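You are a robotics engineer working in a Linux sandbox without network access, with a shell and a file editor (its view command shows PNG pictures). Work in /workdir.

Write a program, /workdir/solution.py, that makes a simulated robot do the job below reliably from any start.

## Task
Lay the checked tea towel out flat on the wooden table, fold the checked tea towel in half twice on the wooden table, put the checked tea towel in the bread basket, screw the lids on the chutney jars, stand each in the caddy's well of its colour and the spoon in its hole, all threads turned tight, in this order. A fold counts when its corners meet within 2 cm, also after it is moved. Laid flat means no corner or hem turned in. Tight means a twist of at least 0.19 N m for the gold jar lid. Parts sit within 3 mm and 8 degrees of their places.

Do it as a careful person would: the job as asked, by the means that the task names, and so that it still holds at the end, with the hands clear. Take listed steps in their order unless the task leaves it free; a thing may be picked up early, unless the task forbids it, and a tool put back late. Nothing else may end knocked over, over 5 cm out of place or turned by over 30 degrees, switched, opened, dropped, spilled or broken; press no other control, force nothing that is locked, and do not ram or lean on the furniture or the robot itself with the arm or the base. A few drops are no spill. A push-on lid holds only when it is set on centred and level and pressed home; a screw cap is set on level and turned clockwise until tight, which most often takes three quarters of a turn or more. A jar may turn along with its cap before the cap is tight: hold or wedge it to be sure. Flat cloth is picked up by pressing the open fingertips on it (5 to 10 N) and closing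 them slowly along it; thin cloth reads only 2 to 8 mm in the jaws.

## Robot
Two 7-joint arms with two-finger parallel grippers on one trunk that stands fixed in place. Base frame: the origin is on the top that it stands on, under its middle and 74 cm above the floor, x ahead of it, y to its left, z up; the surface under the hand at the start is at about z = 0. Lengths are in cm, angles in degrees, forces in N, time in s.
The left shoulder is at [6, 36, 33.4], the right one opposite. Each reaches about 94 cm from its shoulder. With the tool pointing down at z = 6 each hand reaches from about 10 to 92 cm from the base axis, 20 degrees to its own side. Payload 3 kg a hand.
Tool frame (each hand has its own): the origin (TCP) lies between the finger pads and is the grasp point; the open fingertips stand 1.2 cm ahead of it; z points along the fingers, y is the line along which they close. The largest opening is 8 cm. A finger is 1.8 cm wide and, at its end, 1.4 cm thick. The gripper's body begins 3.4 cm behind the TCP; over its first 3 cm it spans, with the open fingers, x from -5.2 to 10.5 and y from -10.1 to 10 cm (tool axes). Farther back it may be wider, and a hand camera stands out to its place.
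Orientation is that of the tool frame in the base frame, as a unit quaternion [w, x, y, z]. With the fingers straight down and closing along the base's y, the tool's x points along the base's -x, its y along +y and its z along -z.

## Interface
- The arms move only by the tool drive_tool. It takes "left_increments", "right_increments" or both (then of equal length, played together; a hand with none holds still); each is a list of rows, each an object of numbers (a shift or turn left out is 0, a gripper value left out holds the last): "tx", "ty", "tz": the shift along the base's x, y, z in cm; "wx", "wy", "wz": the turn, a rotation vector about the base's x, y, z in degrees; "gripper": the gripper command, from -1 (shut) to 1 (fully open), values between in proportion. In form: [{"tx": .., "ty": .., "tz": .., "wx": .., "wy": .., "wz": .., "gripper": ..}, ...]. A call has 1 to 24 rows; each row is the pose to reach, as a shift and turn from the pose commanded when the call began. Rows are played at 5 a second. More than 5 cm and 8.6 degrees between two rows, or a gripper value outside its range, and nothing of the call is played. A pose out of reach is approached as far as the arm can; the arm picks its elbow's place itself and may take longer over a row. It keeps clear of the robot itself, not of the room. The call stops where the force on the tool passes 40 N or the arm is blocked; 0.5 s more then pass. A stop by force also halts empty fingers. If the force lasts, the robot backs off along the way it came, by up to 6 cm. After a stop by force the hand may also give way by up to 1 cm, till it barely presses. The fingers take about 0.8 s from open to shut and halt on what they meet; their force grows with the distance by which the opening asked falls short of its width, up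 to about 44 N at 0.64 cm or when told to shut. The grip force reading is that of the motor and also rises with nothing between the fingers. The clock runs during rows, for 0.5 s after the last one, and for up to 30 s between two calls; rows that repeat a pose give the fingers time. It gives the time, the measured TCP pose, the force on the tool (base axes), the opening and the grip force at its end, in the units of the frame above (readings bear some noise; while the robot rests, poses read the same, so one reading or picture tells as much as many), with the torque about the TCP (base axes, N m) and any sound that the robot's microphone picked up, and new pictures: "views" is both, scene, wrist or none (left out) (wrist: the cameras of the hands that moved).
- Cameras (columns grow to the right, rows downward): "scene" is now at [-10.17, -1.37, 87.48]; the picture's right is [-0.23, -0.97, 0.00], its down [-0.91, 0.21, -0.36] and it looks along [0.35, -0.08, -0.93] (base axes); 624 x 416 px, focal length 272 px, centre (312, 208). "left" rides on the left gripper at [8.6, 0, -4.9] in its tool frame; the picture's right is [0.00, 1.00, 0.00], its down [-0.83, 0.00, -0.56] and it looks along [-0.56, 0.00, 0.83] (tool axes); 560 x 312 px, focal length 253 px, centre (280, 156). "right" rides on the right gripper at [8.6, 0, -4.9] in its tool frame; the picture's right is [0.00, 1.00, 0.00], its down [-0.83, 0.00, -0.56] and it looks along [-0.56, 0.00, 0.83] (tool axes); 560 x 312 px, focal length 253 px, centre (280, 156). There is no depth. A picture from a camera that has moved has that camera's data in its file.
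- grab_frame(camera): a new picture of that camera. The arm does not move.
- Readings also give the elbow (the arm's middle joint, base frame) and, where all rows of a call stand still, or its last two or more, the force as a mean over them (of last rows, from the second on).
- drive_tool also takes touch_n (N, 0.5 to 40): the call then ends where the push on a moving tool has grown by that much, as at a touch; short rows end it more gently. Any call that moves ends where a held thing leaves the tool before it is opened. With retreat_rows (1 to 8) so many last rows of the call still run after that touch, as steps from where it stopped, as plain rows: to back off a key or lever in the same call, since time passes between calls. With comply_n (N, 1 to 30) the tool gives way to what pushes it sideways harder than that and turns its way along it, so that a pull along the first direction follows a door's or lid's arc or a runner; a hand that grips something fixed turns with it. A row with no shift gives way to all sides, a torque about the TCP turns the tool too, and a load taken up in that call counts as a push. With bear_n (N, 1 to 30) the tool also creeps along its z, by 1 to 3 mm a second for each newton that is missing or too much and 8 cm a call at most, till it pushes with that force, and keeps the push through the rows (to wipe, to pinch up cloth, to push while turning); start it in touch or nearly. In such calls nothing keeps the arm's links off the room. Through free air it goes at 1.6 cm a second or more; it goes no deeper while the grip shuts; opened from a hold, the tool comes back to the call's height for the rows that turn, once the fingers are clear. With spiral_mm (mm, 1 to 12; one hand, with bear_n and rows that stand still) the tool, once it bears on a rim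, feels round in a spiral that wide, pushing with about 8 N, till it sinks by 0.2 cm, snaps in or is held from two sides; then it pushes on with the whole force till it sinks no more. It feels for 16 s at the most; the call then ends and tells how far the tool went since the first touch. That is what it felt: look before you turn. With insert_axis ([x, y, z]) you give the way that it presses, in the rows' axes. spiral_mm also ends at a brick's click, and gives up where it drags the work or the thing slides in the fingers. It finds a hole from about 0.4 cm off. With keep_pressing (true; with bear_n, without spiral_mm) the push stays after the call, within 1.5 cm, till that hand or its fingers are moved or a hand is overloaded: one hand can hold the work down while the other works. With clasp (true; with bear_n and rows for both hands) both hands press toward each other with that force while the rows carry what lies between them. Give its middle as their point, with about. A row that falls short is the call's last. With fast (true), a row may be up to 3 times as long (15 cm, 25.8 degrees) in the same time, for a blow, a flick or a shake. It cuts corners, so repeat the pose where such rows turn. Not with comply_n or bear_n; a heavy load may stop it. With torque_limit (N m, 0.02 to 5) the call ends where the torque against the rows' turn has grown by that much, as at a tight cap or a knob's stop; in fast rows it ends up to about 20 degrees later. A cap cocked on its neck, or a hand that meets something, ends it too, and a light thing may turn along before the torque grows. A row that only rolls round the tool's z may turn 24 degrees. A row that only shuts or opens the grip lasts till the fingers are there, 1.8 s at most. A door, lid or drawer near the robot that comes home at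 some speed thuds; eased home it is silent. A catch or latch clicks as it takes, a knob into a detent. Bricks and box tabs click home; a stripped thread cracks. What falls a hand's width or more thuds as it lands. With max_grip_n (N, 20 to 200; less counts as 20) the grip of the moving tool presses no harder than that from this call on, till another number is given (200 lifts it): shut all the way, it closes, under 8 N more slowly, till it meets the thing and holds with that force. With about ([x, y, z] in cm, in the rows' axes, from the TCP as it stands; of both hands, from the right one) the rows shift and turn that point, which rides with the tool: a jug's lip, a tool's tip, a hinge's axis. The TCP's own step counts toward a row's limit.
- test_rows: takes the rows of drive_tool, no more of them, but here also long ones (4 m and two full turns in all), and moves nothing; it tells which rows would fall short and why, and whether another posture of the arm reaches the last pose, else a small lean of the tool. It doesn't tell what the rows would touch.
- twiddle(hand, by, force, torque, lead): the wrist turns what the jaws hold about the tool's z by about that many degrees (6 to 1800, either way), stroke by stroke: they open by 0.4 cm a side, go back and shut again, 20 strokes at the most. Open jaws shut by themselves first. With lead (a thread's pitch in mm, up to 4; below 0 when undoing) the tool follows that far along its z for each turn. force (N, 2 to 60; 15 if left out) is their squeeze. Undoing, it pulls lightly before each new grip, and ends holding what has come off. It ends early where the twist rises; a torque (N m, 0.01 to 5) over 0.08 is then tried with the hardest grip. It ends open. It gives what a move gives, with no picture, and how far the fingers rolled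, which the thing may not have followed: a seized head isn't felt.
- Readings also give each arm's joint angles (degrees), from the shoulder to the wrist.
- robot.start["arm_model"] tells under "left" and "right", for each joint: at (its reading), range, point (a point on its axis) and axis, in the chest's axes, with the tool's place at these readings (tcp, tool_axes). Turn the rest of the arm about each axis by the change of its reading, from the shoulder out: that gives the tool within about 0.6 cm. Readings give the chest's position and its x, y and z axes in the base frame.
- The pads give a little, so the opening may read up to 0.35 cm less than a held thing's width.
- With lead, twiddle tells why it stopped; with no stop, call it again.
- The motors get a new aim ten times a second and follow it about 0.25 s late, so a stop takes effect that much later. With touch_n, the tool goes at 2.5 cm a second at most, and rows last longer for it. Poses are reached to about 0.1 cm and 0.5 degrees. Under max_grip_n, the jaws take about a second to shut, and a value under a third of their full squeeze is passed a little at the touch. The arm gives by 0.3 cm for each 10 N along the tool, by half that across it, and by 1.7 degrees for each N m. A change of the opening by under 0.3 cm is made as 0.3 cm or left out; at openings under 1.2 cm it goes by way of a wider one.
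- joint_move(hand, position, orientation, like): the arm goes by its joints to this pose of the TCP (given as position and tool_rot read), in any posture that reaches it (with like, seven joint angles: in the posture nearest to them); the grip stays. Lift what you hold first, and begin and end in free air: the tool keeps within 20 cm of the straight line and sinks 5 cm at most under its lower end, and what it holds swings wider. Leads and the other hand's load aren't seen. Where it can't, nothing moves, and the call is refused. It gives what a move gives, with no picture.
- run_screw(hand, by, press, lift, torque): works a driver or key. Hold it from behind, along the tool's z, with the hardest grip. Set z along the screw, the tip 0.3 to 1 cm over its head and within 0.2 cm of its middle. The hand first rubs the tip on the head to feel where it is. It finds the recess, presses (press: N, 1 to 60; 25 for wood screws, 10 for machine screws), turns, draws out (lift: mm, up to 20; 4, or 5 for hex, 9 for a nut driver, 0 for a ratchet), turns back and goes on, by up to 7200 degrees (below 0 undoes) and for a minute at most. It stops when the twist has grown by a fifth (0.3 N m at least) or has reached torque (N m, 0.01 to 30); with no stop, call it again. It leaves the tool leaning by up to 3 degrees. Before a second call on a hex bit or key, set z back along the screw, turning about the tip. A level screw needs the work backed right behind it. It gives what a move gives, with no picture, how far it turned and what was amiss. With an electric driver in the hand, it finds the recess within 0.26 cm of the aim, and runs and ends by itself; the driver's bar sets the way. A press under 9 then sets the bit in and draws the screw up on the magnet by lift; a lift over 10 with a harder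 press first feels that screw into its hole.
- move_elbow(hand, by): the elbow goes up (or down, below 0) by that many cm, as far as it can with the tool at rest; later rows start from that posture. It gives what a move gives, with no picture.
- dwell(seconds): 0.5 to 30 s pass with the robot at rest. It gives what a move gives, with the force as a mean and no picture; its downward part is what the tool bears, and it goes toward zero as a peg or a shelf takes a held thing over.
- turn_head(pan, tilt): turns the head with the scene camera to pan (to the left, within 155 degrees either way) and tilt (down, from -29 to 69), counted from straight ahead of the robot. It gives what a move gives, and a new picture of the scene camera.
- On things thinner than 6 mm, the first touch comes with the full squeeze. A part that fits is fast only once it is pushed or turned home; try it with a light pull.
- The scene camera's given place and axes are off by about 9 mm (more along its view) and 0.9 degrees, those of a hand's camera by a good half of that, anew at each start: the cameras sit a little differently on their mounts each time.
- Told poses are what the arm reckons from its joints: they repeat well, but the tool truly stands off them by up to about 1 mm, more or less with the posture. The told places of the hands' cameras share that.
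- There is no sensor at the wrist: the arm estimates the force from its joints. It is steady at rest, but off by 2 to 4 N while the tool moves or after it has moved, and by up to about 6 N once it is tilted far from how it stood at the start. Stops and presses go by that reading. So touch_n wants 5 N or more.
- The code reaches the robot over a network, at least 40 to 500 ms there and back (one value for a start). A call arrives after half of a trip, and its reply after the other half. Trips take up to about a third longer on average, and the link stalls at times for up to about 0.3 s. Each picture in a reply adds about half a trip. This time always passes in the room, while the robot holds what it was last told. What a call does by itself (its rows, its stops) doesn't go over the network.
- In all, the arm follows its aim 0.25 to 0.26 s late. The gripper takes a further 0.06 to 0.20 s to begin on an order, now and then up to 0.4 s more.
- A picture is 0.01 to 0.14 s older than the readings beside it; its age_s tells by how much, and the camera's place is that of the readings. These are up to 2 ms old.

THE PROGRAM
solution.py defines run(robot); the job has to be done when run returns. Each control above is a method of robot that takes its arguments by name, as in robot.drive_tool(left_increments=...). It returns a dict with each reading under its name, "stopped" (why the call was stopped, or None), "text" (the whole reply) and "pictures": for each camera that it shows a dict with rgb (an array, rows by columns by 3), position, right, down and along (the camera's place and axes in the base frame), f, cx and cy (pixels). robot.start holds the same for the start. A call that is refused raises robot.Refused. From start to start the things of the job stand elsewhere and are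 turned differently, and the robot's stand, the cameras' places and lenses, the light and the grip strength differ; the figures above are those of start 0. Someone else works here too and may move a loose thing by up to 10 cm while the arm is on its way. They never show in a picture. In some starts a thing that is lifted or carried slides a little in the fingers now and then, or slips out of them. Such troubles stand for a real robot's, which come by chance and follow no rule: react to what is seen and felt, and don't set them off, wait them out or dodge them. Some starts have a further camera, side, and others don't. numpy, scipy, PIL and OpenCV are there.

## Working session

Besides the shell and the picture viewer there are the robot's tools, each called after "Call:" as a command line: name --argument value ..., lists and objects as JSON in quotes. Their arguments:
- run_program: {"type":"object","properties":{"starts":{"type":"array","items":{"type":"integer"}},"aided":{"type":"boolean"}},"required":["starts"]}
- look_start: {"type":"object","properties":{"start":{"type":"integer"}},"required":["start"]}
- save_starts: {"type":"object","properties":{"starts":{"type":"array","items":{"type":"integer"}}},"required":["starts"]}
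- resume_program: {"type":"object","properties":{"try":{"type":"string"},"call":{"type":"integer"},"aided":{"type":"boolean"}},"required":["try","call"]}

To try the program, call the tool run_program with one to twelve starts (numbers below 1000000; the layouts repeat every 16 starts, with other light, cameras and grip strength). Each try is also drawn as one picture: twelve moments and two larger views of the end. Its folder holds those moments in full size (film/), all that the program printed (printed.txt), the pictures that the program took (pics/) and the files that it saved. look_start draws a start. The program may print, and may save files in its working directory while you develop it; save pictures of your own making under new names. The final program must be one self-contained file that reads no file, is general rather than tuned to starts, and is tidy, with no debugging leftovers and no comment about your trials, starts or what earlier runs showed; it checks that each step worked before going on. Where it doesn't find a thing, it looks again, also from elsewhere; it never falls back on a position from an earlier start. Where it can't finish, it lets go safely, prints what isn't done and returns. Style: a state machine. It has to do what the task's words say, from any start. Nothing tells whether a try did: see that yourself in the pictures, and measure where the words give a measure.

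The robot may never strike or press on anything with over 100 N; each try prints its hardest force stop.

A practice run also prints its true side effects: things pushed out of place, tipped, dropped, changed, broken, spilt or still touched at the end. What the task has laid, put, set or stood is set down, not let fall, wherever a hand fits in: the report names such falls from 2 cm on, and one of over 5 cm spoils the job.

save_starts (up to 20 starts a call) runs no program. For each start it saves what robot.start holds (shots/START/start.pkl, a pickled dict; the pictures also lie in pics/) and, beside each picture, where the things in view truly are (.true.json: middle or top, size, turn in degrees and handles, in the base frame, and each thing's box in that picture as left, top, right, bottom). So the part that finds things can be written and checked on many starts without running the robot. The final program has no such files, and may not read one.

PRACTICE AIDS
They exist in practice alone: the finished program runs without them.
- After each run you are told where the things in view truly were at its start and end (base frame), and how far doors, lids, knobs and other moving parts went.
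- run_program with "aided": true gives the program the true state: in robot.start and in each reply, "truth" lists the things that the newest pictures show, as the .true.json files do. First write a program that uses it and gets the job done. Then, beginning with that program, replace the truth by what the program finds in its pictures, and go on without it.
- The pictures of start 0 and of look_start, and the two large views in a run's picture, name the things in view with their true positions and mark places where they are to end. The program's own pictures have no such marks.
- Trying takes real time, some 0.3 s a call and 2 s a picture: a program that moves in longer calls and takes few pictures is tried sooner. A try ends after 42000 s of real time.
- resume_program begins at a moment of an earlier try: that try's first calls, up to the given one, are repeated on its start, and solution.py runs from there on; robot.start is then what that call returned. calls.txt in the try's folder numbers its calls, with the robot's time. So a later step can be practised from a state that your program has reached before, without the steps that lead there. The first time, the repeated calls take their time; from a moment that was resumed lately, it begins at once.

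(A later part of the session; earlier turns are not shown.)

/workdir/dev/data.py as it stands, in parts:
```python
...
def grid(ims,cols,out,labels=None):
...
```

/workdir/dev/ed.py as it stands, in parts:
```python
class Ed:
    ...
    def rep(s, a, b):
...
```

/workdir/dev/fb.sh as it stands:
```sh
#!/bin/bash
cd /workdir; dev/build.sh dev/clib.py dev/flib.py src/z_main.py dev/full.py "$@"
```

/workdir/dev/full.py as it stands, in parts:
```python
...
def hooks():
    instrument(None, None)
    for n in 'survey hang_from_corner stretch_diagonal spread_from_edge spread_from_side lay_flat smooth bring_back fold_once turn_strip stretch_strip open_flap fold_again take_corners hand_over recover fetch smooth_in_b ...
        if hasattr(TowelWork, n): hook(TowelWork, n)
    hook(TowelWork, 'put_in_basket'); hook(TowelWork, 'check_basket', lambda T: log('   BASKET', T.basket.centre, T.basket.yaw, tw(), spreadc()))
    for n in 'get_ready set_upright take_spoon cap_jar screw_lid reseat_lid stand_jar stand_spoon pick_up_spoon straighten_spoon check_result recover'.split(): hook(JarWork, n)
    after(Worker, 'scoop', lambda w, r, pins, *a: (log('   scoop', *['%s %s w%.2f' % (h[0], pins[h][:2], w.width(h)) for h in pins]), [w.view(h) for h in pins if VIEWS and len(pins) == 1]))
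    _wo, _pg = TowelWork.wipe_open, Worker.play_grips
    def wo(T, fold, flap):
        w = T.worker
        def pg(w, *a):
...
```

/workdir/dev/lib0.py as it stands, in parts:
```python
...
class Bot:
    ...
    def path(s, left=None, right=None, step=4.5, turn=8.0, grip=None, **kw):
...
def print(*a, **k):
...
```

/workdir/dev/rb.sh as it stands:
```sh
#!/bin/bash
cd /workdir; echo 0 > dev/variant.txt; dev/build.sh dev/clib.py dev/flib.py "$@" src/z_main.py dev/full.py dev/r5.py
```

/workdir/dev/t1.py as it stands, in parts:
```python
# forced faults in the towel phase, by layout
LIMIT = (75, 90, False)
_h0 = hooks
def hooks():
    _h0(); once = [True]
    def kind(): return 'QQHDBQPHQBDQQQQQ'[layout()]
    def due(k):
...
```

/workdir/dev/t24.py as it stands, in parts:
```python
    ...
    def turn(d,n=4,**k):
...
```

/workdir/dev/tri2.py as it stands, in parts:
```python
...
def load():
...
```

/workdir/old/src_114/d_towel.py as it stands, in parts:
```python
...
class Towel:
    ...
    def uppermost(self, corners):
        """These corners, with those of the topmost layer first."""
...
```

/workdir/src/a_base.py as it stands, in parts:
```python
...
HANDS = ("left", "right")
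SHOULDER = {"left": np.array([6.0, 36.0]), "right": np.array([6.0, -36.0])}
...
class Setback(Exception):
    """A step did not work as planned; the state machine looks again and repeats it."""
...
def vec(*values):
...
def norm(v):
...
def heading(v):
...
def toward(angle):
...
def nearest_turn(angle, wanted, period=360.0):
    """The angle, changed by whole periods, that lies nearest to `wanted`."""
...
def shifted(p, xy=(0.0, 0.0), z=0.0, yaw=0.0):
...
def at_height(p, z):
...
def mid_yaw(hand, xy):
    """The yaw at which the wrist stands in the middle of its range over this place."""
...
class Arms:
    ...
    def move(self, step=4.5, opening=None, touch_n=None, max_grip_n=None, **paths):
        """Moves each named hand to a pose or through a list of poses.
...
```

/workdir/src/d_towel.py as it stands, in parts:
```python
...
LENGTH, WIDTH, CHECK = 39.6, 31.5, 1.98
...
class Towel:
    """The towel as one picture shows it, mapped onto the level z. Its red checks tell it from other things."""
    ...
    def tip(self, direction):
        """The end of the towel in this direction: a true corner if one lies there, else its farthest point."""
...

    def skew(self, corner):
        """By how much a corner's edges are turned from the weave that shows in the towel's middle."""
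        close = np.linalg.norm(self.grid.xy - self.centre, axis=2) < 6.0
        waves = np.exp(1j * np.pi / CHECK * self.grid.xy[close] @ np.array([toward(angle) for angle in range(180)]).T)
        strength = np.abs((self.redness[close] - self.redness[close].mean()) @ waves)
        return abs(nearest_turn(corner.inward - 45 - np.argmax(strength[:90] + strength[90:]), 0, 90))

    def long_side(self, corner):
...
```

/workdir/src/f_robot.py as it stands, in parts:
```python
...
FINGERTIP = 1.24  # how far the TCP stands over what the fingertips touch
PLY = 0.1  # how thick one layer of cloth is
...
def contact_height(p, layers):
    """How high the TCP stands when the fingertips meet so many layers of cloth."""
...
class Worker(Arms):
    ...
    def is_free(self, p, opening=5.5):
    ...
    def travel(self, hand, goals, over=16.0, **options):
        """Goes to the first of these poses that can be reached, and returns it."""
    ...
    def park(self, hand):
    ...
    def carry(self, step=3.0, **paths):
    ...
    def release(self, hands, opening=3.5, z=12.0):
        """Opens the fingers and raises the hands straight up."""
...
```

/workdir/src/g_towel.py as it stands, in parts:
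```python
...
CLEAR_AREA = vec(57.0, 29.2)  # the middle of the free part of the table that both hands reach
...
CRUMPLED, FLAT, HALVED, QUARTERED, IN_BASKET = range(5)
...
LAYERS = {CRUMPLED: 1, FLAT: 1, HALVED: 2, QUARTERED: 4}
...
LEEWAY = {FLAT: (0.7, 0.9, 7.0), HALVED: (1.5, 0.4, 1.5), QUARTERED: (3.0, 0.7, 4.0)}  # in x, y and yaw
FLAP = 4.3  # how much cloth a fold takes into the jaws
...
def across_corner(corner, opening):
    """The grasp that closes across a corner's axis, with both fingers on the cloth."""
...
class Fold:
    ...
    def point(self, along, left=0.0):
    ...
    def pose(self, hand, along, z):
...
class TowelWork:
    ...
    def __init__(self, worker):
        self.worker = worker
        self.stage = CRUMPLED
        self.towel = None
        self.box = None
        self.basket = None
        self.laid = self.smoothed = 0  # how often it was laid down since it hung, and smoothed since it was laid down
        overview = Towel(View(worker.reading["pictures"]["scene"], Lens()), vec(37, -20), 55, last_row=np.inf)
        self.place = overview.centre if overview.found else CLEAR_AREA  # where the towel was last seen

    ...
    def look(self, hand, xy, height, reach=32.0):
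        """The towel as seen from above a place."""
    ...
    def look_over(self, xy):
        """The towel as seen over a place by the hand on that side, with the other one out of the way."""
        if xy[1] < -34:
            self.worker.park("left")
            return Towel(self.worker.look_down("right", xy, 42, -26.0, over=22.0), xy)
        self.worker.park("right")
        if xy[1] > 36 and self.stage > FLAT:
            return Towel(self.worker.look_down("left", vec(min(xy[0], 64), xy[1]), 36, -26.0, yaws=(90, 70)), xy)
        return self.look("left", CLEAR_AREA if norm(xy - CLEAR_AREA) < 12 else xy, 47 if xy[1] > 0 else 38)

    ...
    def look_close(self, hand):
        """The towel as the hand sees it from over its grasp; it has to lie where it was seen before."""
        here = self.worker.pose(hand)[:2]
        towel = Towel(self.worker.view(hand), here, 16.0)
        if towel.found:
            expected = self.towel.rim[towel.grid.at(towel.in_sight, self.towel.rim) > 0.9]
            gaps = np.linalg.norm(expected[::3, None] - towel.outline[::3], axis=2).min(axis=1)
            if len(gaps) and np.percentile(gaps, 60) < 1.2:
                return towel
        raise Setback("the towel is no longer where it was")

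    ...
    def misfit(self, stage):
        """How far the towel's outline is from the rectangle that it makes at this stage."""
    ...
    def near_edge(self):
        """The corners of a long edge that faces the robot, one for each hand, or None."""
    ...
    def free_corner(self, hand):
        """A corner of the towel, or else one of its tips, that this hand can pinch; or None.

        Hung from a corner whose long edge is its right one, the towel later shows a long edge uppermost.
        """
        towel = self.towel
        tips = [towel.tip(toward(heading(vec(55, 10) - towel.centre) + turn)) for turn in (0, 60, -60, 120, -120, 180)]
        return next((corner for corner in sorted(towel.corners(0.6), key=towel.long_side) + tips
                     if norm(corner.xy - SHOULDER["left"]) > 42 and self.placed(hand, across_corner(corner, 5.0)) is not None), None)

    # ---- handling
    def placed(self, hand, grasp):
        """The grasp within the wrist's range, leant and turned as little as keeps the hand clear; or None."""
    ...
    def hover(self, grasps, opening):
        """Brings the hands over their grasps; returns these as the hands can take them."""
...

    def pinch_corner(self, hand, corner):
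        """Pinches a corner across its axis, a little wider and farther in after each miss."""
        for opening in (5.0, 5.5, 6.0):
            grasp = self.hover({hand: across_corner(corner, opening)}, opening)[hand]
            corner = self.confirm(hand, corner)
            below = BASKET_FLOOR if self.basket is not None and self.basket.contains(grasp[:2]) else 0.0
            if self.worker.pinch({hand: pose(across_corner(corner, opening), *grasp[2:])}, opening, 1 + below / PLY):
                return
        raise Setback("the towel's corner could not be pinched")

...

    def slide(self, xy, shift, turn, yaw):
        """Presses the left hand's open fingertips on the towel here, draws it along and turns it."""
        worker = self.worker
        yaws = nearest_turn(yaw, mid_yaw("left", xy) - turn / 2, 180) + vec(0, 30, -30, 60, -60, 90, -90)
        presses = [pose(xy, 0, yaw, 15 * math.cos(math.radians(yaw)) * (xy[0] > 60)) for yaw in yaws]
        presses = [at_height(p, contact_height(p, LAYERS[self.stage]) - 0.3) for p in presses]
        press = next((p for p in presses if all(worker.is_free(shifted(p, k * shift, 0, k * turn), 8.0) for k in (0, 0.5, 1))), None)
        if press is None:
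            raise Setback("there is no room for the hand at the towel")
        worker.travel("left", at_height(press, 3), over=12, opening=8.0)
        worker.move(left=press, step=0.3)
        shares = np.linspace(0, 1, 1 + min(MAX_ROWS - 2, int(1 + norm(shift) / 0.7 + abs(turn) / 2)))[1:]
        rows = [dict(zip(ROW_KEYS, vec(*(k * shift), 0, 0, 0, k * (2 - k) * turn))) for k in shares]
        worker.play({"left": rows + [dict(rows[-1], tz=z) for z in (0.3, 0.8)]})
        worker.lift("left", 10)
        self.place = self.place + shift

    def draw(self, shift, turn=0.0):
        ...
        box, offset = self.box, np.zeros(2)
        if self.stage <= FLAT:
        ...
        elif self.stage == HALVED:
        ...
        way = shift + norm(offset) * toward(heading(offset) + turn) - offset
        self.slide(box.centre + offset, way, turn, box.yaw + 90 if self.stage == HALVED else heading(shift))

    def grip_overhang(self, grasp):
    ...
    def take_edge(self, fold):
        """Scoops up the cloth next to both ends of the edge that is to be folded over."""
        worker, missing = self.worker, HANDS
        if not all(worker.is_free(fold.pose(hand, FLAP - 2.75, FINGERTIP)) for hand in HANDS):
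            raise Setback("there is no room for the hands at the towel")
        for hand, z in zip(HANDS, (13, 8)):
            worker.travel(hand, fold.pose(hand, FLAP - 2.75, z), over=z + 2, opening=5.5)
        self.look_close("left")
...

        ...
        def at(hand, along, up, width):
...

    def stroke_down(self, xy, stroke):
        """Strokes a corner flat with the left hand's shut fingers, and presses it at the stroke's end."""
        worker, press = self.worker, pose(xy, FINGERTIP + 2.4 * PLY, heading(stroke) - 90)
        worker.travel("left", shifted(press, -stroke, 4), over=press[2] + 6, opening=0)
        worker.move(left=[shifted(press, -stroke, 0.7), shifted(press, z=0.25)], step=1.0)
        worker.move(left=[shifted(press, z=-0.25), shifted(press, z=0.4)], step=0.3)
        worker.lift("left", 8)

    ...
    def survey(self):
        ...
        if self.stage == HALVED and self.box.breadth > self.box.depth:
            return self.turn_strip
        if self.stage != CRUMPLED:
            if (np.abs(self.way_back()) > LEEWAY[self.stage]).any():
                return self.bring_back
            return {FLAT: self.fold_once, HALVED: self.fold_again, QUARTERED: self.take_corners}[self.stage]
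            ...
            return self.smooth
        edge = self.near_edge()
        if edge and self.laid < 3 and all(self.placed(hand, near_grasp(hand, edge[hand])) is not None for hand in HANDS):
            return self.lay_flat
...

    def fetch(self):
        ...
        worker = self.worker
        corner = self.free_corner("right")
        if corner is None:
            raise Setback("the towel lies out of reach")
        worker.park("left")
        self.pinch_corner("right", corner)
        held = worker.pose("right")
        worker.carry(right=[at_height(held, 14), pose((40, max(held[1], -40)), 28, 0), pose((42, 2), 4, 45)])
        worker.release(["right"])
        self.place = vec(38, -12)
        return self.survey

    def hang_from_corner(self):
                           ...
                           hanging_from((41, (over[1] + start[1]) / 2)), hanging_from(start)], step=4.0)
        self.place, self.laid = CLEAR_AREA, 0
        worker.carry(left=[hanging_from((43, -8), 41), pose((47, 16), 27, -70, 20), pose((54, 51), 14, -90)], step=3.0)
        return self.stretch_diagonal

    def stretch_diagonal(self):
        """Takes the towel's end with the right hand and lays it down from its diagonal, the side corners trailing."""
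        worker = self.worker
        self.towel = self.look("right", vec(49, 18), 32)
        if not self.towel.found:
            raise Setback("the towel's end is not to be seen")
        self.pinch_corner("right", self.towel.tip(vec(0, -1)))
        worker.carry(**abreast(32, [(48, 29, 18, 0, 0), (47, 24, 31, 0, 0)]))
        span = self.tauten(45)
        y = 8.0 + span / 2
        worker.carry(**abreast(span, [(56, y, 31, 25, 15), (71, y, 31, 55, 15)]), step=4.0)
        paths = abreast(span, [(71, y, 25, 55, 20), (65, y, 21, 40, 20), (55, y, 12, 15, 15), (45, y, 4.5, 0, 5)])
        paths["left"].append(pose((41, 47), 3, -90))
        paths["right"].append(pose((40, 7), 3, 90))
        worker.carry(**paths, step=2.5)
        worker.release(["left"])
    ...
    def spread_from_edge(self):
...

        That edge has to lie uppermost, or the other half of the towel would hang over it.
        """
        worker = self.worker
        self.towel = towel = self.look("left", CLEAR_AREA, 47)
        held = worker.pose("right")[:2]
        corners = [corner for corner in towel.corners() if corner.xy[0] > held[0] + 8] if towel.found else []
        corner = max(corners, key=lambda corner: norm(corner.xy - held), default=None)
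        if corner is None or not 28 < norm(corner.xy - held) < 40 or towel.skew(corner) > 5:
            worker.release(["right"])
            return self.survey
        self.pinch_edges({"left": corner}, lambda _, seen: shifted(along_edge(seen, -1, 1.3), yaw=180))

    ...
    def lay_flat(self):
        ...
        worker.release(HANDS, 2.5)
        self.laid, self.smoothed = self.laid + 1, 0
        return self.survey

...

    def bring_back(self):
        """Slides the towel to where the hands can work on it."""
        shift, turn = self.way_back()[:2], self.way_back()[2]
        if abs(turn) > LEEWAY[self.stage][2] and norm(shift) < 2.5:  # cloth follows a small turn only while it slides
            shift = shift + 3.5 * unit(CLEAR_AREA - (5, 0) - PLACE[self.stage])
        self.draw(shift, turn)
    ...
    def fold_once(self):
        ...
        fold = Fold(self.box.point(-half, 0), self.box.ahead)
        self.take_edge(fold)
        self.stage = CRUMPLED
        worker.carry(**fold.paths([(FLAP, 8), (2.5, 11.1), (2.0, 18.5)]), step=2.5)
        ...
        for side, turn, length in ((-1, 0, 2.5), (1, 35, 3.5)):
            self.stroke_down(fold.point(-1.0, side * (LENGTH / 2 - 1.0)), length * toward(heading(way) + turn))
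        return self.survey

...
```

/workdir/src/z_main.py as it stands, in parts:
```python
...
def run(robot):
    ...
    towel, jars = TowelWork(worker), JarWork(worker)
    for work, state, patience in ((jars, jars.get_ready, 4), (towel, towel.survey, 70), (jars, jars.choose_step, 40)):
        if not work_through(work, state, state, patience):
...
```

```bash
cd /workdir; cp -r src old/src_200; cat dev/ed.py; python3 - <<'E'
import sys; sys.path.insert(0,'dev')
from ed import Ed
with Ed('src/d_towel.py') as e:
    s=e.s if hasattr(e,'s') else None
    e.rep('''    def skew(self, corner):
        """By how much a corner's edges are turned from the weave that shows in the towel's middle."""
        close = np.linalg.norm(self.grid.xy - self.centre, axis=2) < 6.0
        waves = np.exp(1j * np.pi / CHECK * self.grid.xy[close] @ np.array([toward(angle) for angle in range(180)]).T)
        strength = np.abs((self.redness[close] - self.redness[close].mean()) @ waves)
        return abs(nearest_turn(corner.inward - 45 - np.argmax(strength[:90] + strength[90:]), 0, 90))
''','''    def continuity(self, corner):
        """How well the weave runs on from the towel's middle to a corner; it breaks where one layer ends on another."""
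        steps, shares = np.arange(-3.6, 3.7, 0.4), []
        patch = np.array([xy for xy in itertools.product(steps, steps) if norm(xy) < 3.62])
        waves = np.exp(1j * np.pi / CHECK * patch @ np.array([toward(angle) for angle in range(0, 180, 2)]).T)
        for middle in np.linspace(self.centre, corner.xy + 5 * toward(corner.inward), 7):
            red = self.grid.at(self.redness, middle + patch)
            power = np.abs((red - red.mean()) @ waves / len(red)) ** 2
            shares.append(2 * (power.max() + np.roll(power, -power.argmax())[35:56].max()) / (red.var() + 1e-9))
        return min(shares)
''')
with Ed('src/g_towel.py') as e:
    e.rep('''        self.laid = self.smoothed = 0  # how often it was laid down since it hung, and smoothed since it was laid down
''','''        self.lead = None  # the heading of the end by which the towel is best hung next
        self.misses = 0  # how many corners in a row could not be taken
        self.laid = self.smoothed = self.stroked = 0  # how often each was done since the step before it
''')
    e.rep('''            expected = self.towel.rim[towel.grid.at(towel.in_sight, self.towel.rim) > 0.9]
''','''            rim = self.towel.rim
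            expected = rim[(towel.grid.at(towel.in_sight, rim) > 0.9) & (np.linalg.norm(rim - here, axis=1) < 11)]
''')
    e.rep('''        """A corner of the towel, or else one of its tips, that this hand can pinch; or None.

        Hung from a corner whose long edge is its right one, the towel later shows a long edge uppermost.
        """
        towel = self.towel
        tips = [towel.tip(toward(heading(vec(55, 10) - towel.centre) + turn)) for turn in (0, 60, -60, 120, -120, 180)]
        return next((corner for corner in sorted(towel.corners(0.6), key=towel.long_side) + tips
                     if norm(corner.xy - SHOULDER["left"]) > 42 and self.placed(hand, across_corner(corner, 5.0)) is not None), None)
''','''        """A corner of the towel, or else one of its tips, that this hand can pinch; another after each miss; or None.

        Hung from a corner whose long edge is its right one, the towel later shows a long edge uppermost.
        """
        towel = self.towel
        options = [] if self.lead is None else [towel.tip(toward(self.lead))]
        options += sorted(towel.corners(0.6), key=towel.long_side)
        options += [towel.tip(toward(heading(vec(55, 10) - towel.centre) + turn)) for turn in (0, 60, -60, 120, -120, 180)]
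        options = [corner for corner in options
                   if norm(corner.xy - SHOULDER["left"]) > 42 and self.placed(hand, across_corner(corner, 5.0)) is not None]
        return options[self.misses % len(options)] if options else None

    def turned_corners(self):
        """The corners of the spread towel that stand up or are turned in."""
        clean = self.towel.corners(0.66)
        return [xy for xy in self.box.corners() if all(norm(corner.xy - xy) > 2 for corner in clean)]
''')
    e.rep('''    def pinch_corner(self, hand, corner):
        """Pinches a corner across its axis, a little wider and farther in after each miss."""
        for opening in (5.0, 5.5, 6.0):
            grasp = self.hover({hand: across_corner(corner, opening)}, opening)[hand]
''','''    def pinch_corner(self, hand, corner, turn=0.0):
        """Pinches a corner across its axis, a little wider and farther in after each miss."""
        for opening in (5.0, 5.5, 6.0):
            grasp = self.hover({hand: shifted(across_corner(corner, opening), yaw=turn)}, opening)[hand]
''')
    e.rep('''    def slide(self, xy, shift, turn, yaw):
        """Presses the left hand's open fingertips on the towel here, draws it along and turns it."""
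        worker = self.worker
        yaws = nearest_turn(yaw, mid_yaw("left", xy) - turn / 2, 180) + vec(0, 30, -30, 60, -60, 90, -90)
        presses = [pose(xy, 0, yaw, 15 * math.cos(math.radians(yaw)) * (xy[0] > 60)) for yaw in yaws]
        presses = [at_height(p, contact_height(p, LAYERS[self.stage]) - 0.3) for p in presses]
        press = next((p for p in presses if all(worker.is_free(shifted(p, k * shift, 0, k * turn), 8.0) for k in (0, 0.5, 1))), None)
        if press is None:
            raise Setback("there is no room for the hand at the towel")
        worker.travel''','''    def pressing(self, places, shift, turn, yaw):
        """The left hand's pose for pressing on the towel, at the first place with room for this shift and turn."""
        for xy in np.atleast_2d(places):
            for angle in nearest_turn(yaw, mid_yaw("left", xy) - turn / 2, 180) + vec(0, 30, -30, 60, -60, 90, -90):
                press = pose(xy, 0, angle, 15 * math.cos(math.radians(angle)) * (xy[0] > 60))
                press = at_height(press, contact_height(press, LAYERS[self.stage]) - 0.3)
                if all(self.worker.is_free(shifted(press, k * shift, 0, k * turn), 8.0) for k in (0, 0.5, 1)):
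                    return press
        raise Setback("there is no room for the hand at the towel")

    def slide(self, places, shift, turn, yaw):
        """Presses the left hand's open fingertips on the towel, draws it along and turns it."""
        worker, press = self.worker, self.pressing(places, shift, turn, yaw)
        worker.travel''')
    e.rep('''        self.slide(box.centre + offset, way, turn, box.yaw + 90 if self.stage == HALVED else heading(shift))
''','''        places = [box.centre + share * offset for share in (1.0, 0.85, 0.7)]
        self.slide(places, way, turn, box.yaw + 90 if self.stage == HALVED else heading(shift))
''')
    e.rep('''        if not all(worker.is_free(fold.pose(hand, FLAP - 2.75, FINGERTIP)) for hand in HANDS):
            raise Setback("there is no room for the hands at the towel")
''','')
    e.rep('''        self.take_edge(fold)
        self.stage''','''        if not all(worker.is_free(fold.pose(hand, FLAP - 2.75, FINGERTIP)) for hand in HANDS):
            return self.bring_back
        self.take_edge(fold)
        self.stage''')
    e.rep('''        if abs(turn) > LEEWAY[self.stage][2] and norm(shift) < 2.5:  # cloth follows a small turn only while it slides
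''','''        if norm(shift) < (2.5 if abs(turn) > LEEWAY[self.stage][2] else 0.35):  # cloth follows a small turn only while it slides
''')
    e.rep('''    def stroke_down(self, xy, stroke):
        """Strokes a corner flat with the left hand's shut fingers, and presses it at the stroke's end."""
        worker, press = self.worker, pose(xy, FINGERTIP + 2.4 * PLY, heading(stroke) - 90)
        worker.travel("left", shifted(press, -stroke, 4), over=press[2] + 6, opening=0)
        worker.move(left=[shifted(press, -stroke, 0.7), shifted(press, z=0.25)], step=1.0)
        worker.move(left=[shifted(press, z=-0.25), shifted(press, z=0.4)], step=0.3)
''','''    def stroke_down(self, touch, stroke):
        """Strokes a corner flat with the left hand's shut fingers, and presses it where they touch at the stroke's end."""
        worker = self.worker
        worker.travel("left", shifted(touch, -stroke, 4), over=touch[2] + 6, opening=0)
        worker.move(left=[shifted(touch, -stroke, 0.7), shifted(touch, z=0.25)], step=1.0)
        worker.move(left=[shifted(touch, z=-0.25), shifted(touch, z=0.4)], step=0.3)
''')
    e.rep('''            self.stroke_down(fold.point(-1.0, side * (LENGTH / 2 - 1.0)), length * toward(heading(way) + turn))
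''','''            touch = pose(fold.point(-1.0, side * (LENGTH / 2 - 1.0)), FINGERTIP + 2.4 * PLY, heading(way) + turn - 90)
            self.stroke_down(touch, length * toward(heading(way) + turn))
''')
    e.rep('''            return self.turn_strip
        if self.stage != CRUMPLED:''','''            return self.turn_strip
        if self.misfit(FLAT) < 2.2 and self.box.centre[0] > CLEAR_AREA[0] and self.stroked < 3 and self.turned_corners():
            return self.stroke_corner
        if self.stage != CRUMPLED:''')
    e.rep('''        edge = self.near_edge()
        if edge and self.laid < 3 and all''','''        edge = towel.area > 0.57 * LENGTH * WIDTH and self.near_edge()
        if edge and self.laid < 3 and all''')
    e.rep('''        corner = self.free_corner("right")
        if corner is None:
            raise Setback("the towel lies out of reach")
        worker.park("left")
        self.pinch_corner("right", corner)
''','''        corner = self.free_corner("right")
        if corner is None:
            raise Setback("the towel lies out of reach")
        self.misses += 1
        worker.park("left")
        self.pinch_corner("right", corner, nearest_turn(corner.inward, mid_yaw("right", corner.xy), 180) - corner.inward)
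''')
    e.rep('''        self.place = vec(38, -12)
''','''        self.place, self.misses = vec(38, -12), 0
''')
    e.rep('''        worker.park("right")
        self.pinch_corner("left", corner)
''','''        self.misses += 1
        worker.park("right")
        self.pinch_corner("left", corner)
''')
    e.rep('''        self.place, self.laid = CLEAR_AREA, 0
''','''        self.place, self.lead, self.misses, self.laid = CLEAR_AREA, None, 0, 0
''')
    e.rep('''        """Takes the towel's end with the right hand and lays it down from its diagonal, the side corners trailing."""
        worker = self.worker
        self.towel = self.look("right", vec(49, 18), 32)
        if not self.towel.found:
            raise Setback("the towel's end is not to be seen")
        self.pinch_corner("right", self.towel.tip(vec(0, -1)))
''','''        """Takes the towel's end with the right hand and lays it down from its diagonal, the side corners trailing.

        A towel that trails short is not held by a single corner; it is put down, to be hung from its end.
        """
        worker = self.worker
        self.towel = self.look("right", vec(49, 18), 32)
        end = self.towel.found and self.towel.tip(vec(0, -1))
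        if not end or end.xy[1] > 19:
            worker.carry(left=[pose((60, 48), 9, -90), pose((67, 46), 3, -90)])
            worker.release(["left"])
            self.lead = -100
            return self.survey
        self.pinch_corner("right", end)
''')
    e.rep('''        That edge has to lie uppermost, or the other half of the towel would hang over it.
''','''        That edge has to lie uppermost, or the other half would hang over it; then the towel is hung from that half's corner.
''')
    e.rep('''        held = worker.pose("right")[:2]
        corners = [corner for corner in towel.corners() if corner.xy[0] > held[0] + 8] if towel.found else []
        corner = max(corners, key=lambda corner: norm(corner.xy - held), default=None)
        if corner is None or not 28 < norm(corner.xy - held) < 40 or towel.skew(corner) > 5:
            worker.release(["right"])
            return self.survey
''','''        if not towel.found:
            raise Setback("the towel is not to be seen")
        corner = towel.tip(toward(35))
        edge = worker.pose("right")[:2] - corner.xy
        ours, other = towel.continuity(corner), towel.continuity(towel.tip(toward(-35)))
        if not 28 < norm(edge) < 40 or ours < max(0.6, other - 0.04):
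            worker.release(["right"])
            self.lead = -35 if other > 0.6 else None
            return self.survey
        if not corner.likeness:
            corner.inward = heading(edge) - 45
''')
    e.rep('''        self.laid, self.smoothed = self.laid + 1, 0
''','''        self.laid, self.smoothed, self.stroked = self.laid + 1, 0, 0
''')
    e.rep('''    def bring_back(self):
''','''    def stroke_corner(self):
        """Strokes a corner of the spread towel outward."""
        corners = self.turned_corners()
        corner = corners[self.stroked % len(corners)]
        self.stroked += 1
        outward = np.sign(corner - self.box.centre)
        self.stroke_down(shifted(self.pressing(corner - outward, -3 * outward, 0, 0), z=0.3), 3 * outward)
        return self.survey

    def bring_back(self):
''')
with Ed('src/z_main.py') as e:
    e.rep('towel.survey, 70','towel.survey, 150')
E
sed -i "s/fetch smooth_in_basket'/fetch smooth_in_basket stroke_corner'/" dev/full.py; cat dev/seq.py; cat dev/k7.py dev/rb.sh
```

```text
class Ed:
    def __init__(s, p): s.p = '/workdir/' + p; s.s = open(s.p).read()
    def __enter__(s): return s
    def __exit__(s, t, *a):
        if t is None: open(s.p, 'w').write(s.s)
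    def rep(s, a, b):
        assert s.s.count(a) == 1, (s.s.count(a), a); s.s = s.s.replace(a, b)
    def between(s, a, b, new):
        i = s.s.index(a); j = s.s.index(b, i) if b else len(s.s); s.s = s.s[:i] + new + s.s[j:]
import sys,re,glob
ab=dict(survey='',hang_from_corner='H',stretch_diagonal='D',spread_from_edge='E',lay_flat='L',smooth='S',bring_back='B',fold_once='F1',fold_again='F2',turn_strip='TS',stretch_strip='SS',open_flap='O',take_corners='K',put_in_basket='P',recover='r',fetch='T',check_basket='C',smooth_in_basket='W')
for d in sorted(glob.glob('/workdir/runs/%s_start*'%sys.argv[1])):
    out=[];last=None
    for l in open(d+'/log.txt'):
        w=l.split()
        if not w: continue
        if w[0] in ab and 'call' in l:
            if ab[w[0]]: out.append('%s%s%s'%('' if last is None else '(%s) '%last, ab[w[0]], '@'+w[-1] if ab[w[0]] in('L','F1','F2','P','E') else ''));last=None
        elif w[0]=='open': last=w[1][1:] if w[1][0]=='0' else w[1]
        elif w[0]=='SETBACK': out.append('!'+' '.join(w[1:])[-22:].replace(' ','_')+' ')
        elif w[0]=='STOP': out.append('!STOP ')
    print(d.split('_')[-1], ''.join(out), last)
def inb(T, tag):
    t = Towel(T.look_at_basket(), T.basket.centre, z=BASKET_FLOOR + 1.0); box, stray = t.rectangle()
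    log('  ', tag, 'stray %.1f even %.2f' % (stray, t.evenness(box)), spreadc(), 'call', NCALL[0]); return box
def truebasket(T):
    d = open('/workdir/dev/resume.txt').read().split('\n')[int(open('/workdir/dev/variant.txt').read()) - 1].split()[0]
    l = next(l for l in open('/workdir/runs/%s/log.txt' % d) if 'BASKET' in l).replace('[', ' ').replace(']', ' ').split(); log('   BASKET', *l[1:4])
    T.basket = Rectangle(vec(float(l[1]), float(l[2])), float(l[3]), BASKET_LENGTH, BASKET_WIDTH)
def watchin(T, P=None):
    w = T.worker; truebasket(T); basket = T.basket
    end, back = basket.point(7.0, 3.7), toward(basket.yaw - 147)
    path = [pose(end + distance * back, z, basket.yaw + yaw, lean, roll) for distance, z, yaw, lean, roll in P or INTO_BASKET]
    w.carry(right=path[0])
    w.travel('left', [view_pose(vec(x, y), 20, -125, 45) for x, y in ((44, -30), (44, -24), (46, -16))], over=30)
    w.call('dwell', seconds=1.5); w.view('left')
    for p in path[1:-1]: w.carry(right=p, step=2.0); w.view('left'); w.view('right')
    w.move(right=path[-1], step=0.5, opening=0, touch_n=10); w.view('left'); w.view('right')
    w.release(['right'], 3.0, 8.0); w.view('left'); w.park('left'); inb(T, 'end')
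def layin(T, P=None):
    truebasket(T)
    if P: INTO_BASKET[:] = P
    T.put_in_basket(); return inb(T, 'laid')
def bsweep(T, box, pts, yaw=-45, lean=0, opening=0):
    w = T.worker
    path = [pose(box.point(a, l), BASKET_FLOOR + FINGERTIP + up, box.yaw + yaw, lean) for a, l, up in pts]
    w.travel('right', at_height(path[0], 9), over=12, opening=opening)
    for p in path: w.move(right=p, step=1.0); w.view('right')
    w.lift('right', 12); return inb(T, 'swept')
#!/bin/bash
cd /workdir; echo 0 > dev/variant.txt; dev/build.sh dev/clib.py dev/flib.py "$@" src/z_main.py dev/full.py dev/r5.py
```

```bash
cd /workdir; for f in runs/{176,189,190,200}_start*/log.txt; do grep -m1 "pinch r" $f; done 2>/dev/null | tr -d '[]' | awk '{print $4}' | sort -n | tr '\n' ' '; sed -i "s/smooth_in_basket='W'/smooth_in_basket='W',stroke_corner='Z'/" dev/seq.py; sed -i "s/'QQHDBQPHQBDQQQQQ'/'QQHDBQPQQXQQQQQQ'/; s/LIMIT = (75, 90, False)/LIMIT = (65, 85, False)/" dev/t1.py; echo "    wrap('stretch_diagonal', 'X', lambda T: 0)" >> dev/t1.py; dev/fb.sh dev/t1.py; python3 -c "import solution"; cd dev; python3 - <<'E'
from tri2 import *
for a,b,c,v,C in load()[:6]:
    T=Towel(v,CLEAR_AREA,32); print([round(T.continuity(T.tip(toward(35*s))),2) for s in (1,-1)],end=' ')
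E
```

```text
12.74 12.93 12.97 13.14 13.16 13.17 13.18 13.23 13.23 13.3 13.38 13.39 13.41 13.44 13.51 13.63 13.69 13.69 13.77 13.79 13.91 14.01 14.13 14.17 14.2 14.7 14.87 15.18 15.37 22.86 [np.float64(0.74), np.float64(0.49)] [np.float64(0.73), np.float64(0.6)] [np.float64(0.74), np.float64(0.5)] [np.float64(0.7), np.float64(0.41)] [np.float64(0.51), np.float64(0.52)] [np.float64(0.39), np.float64(0.74)] 
```

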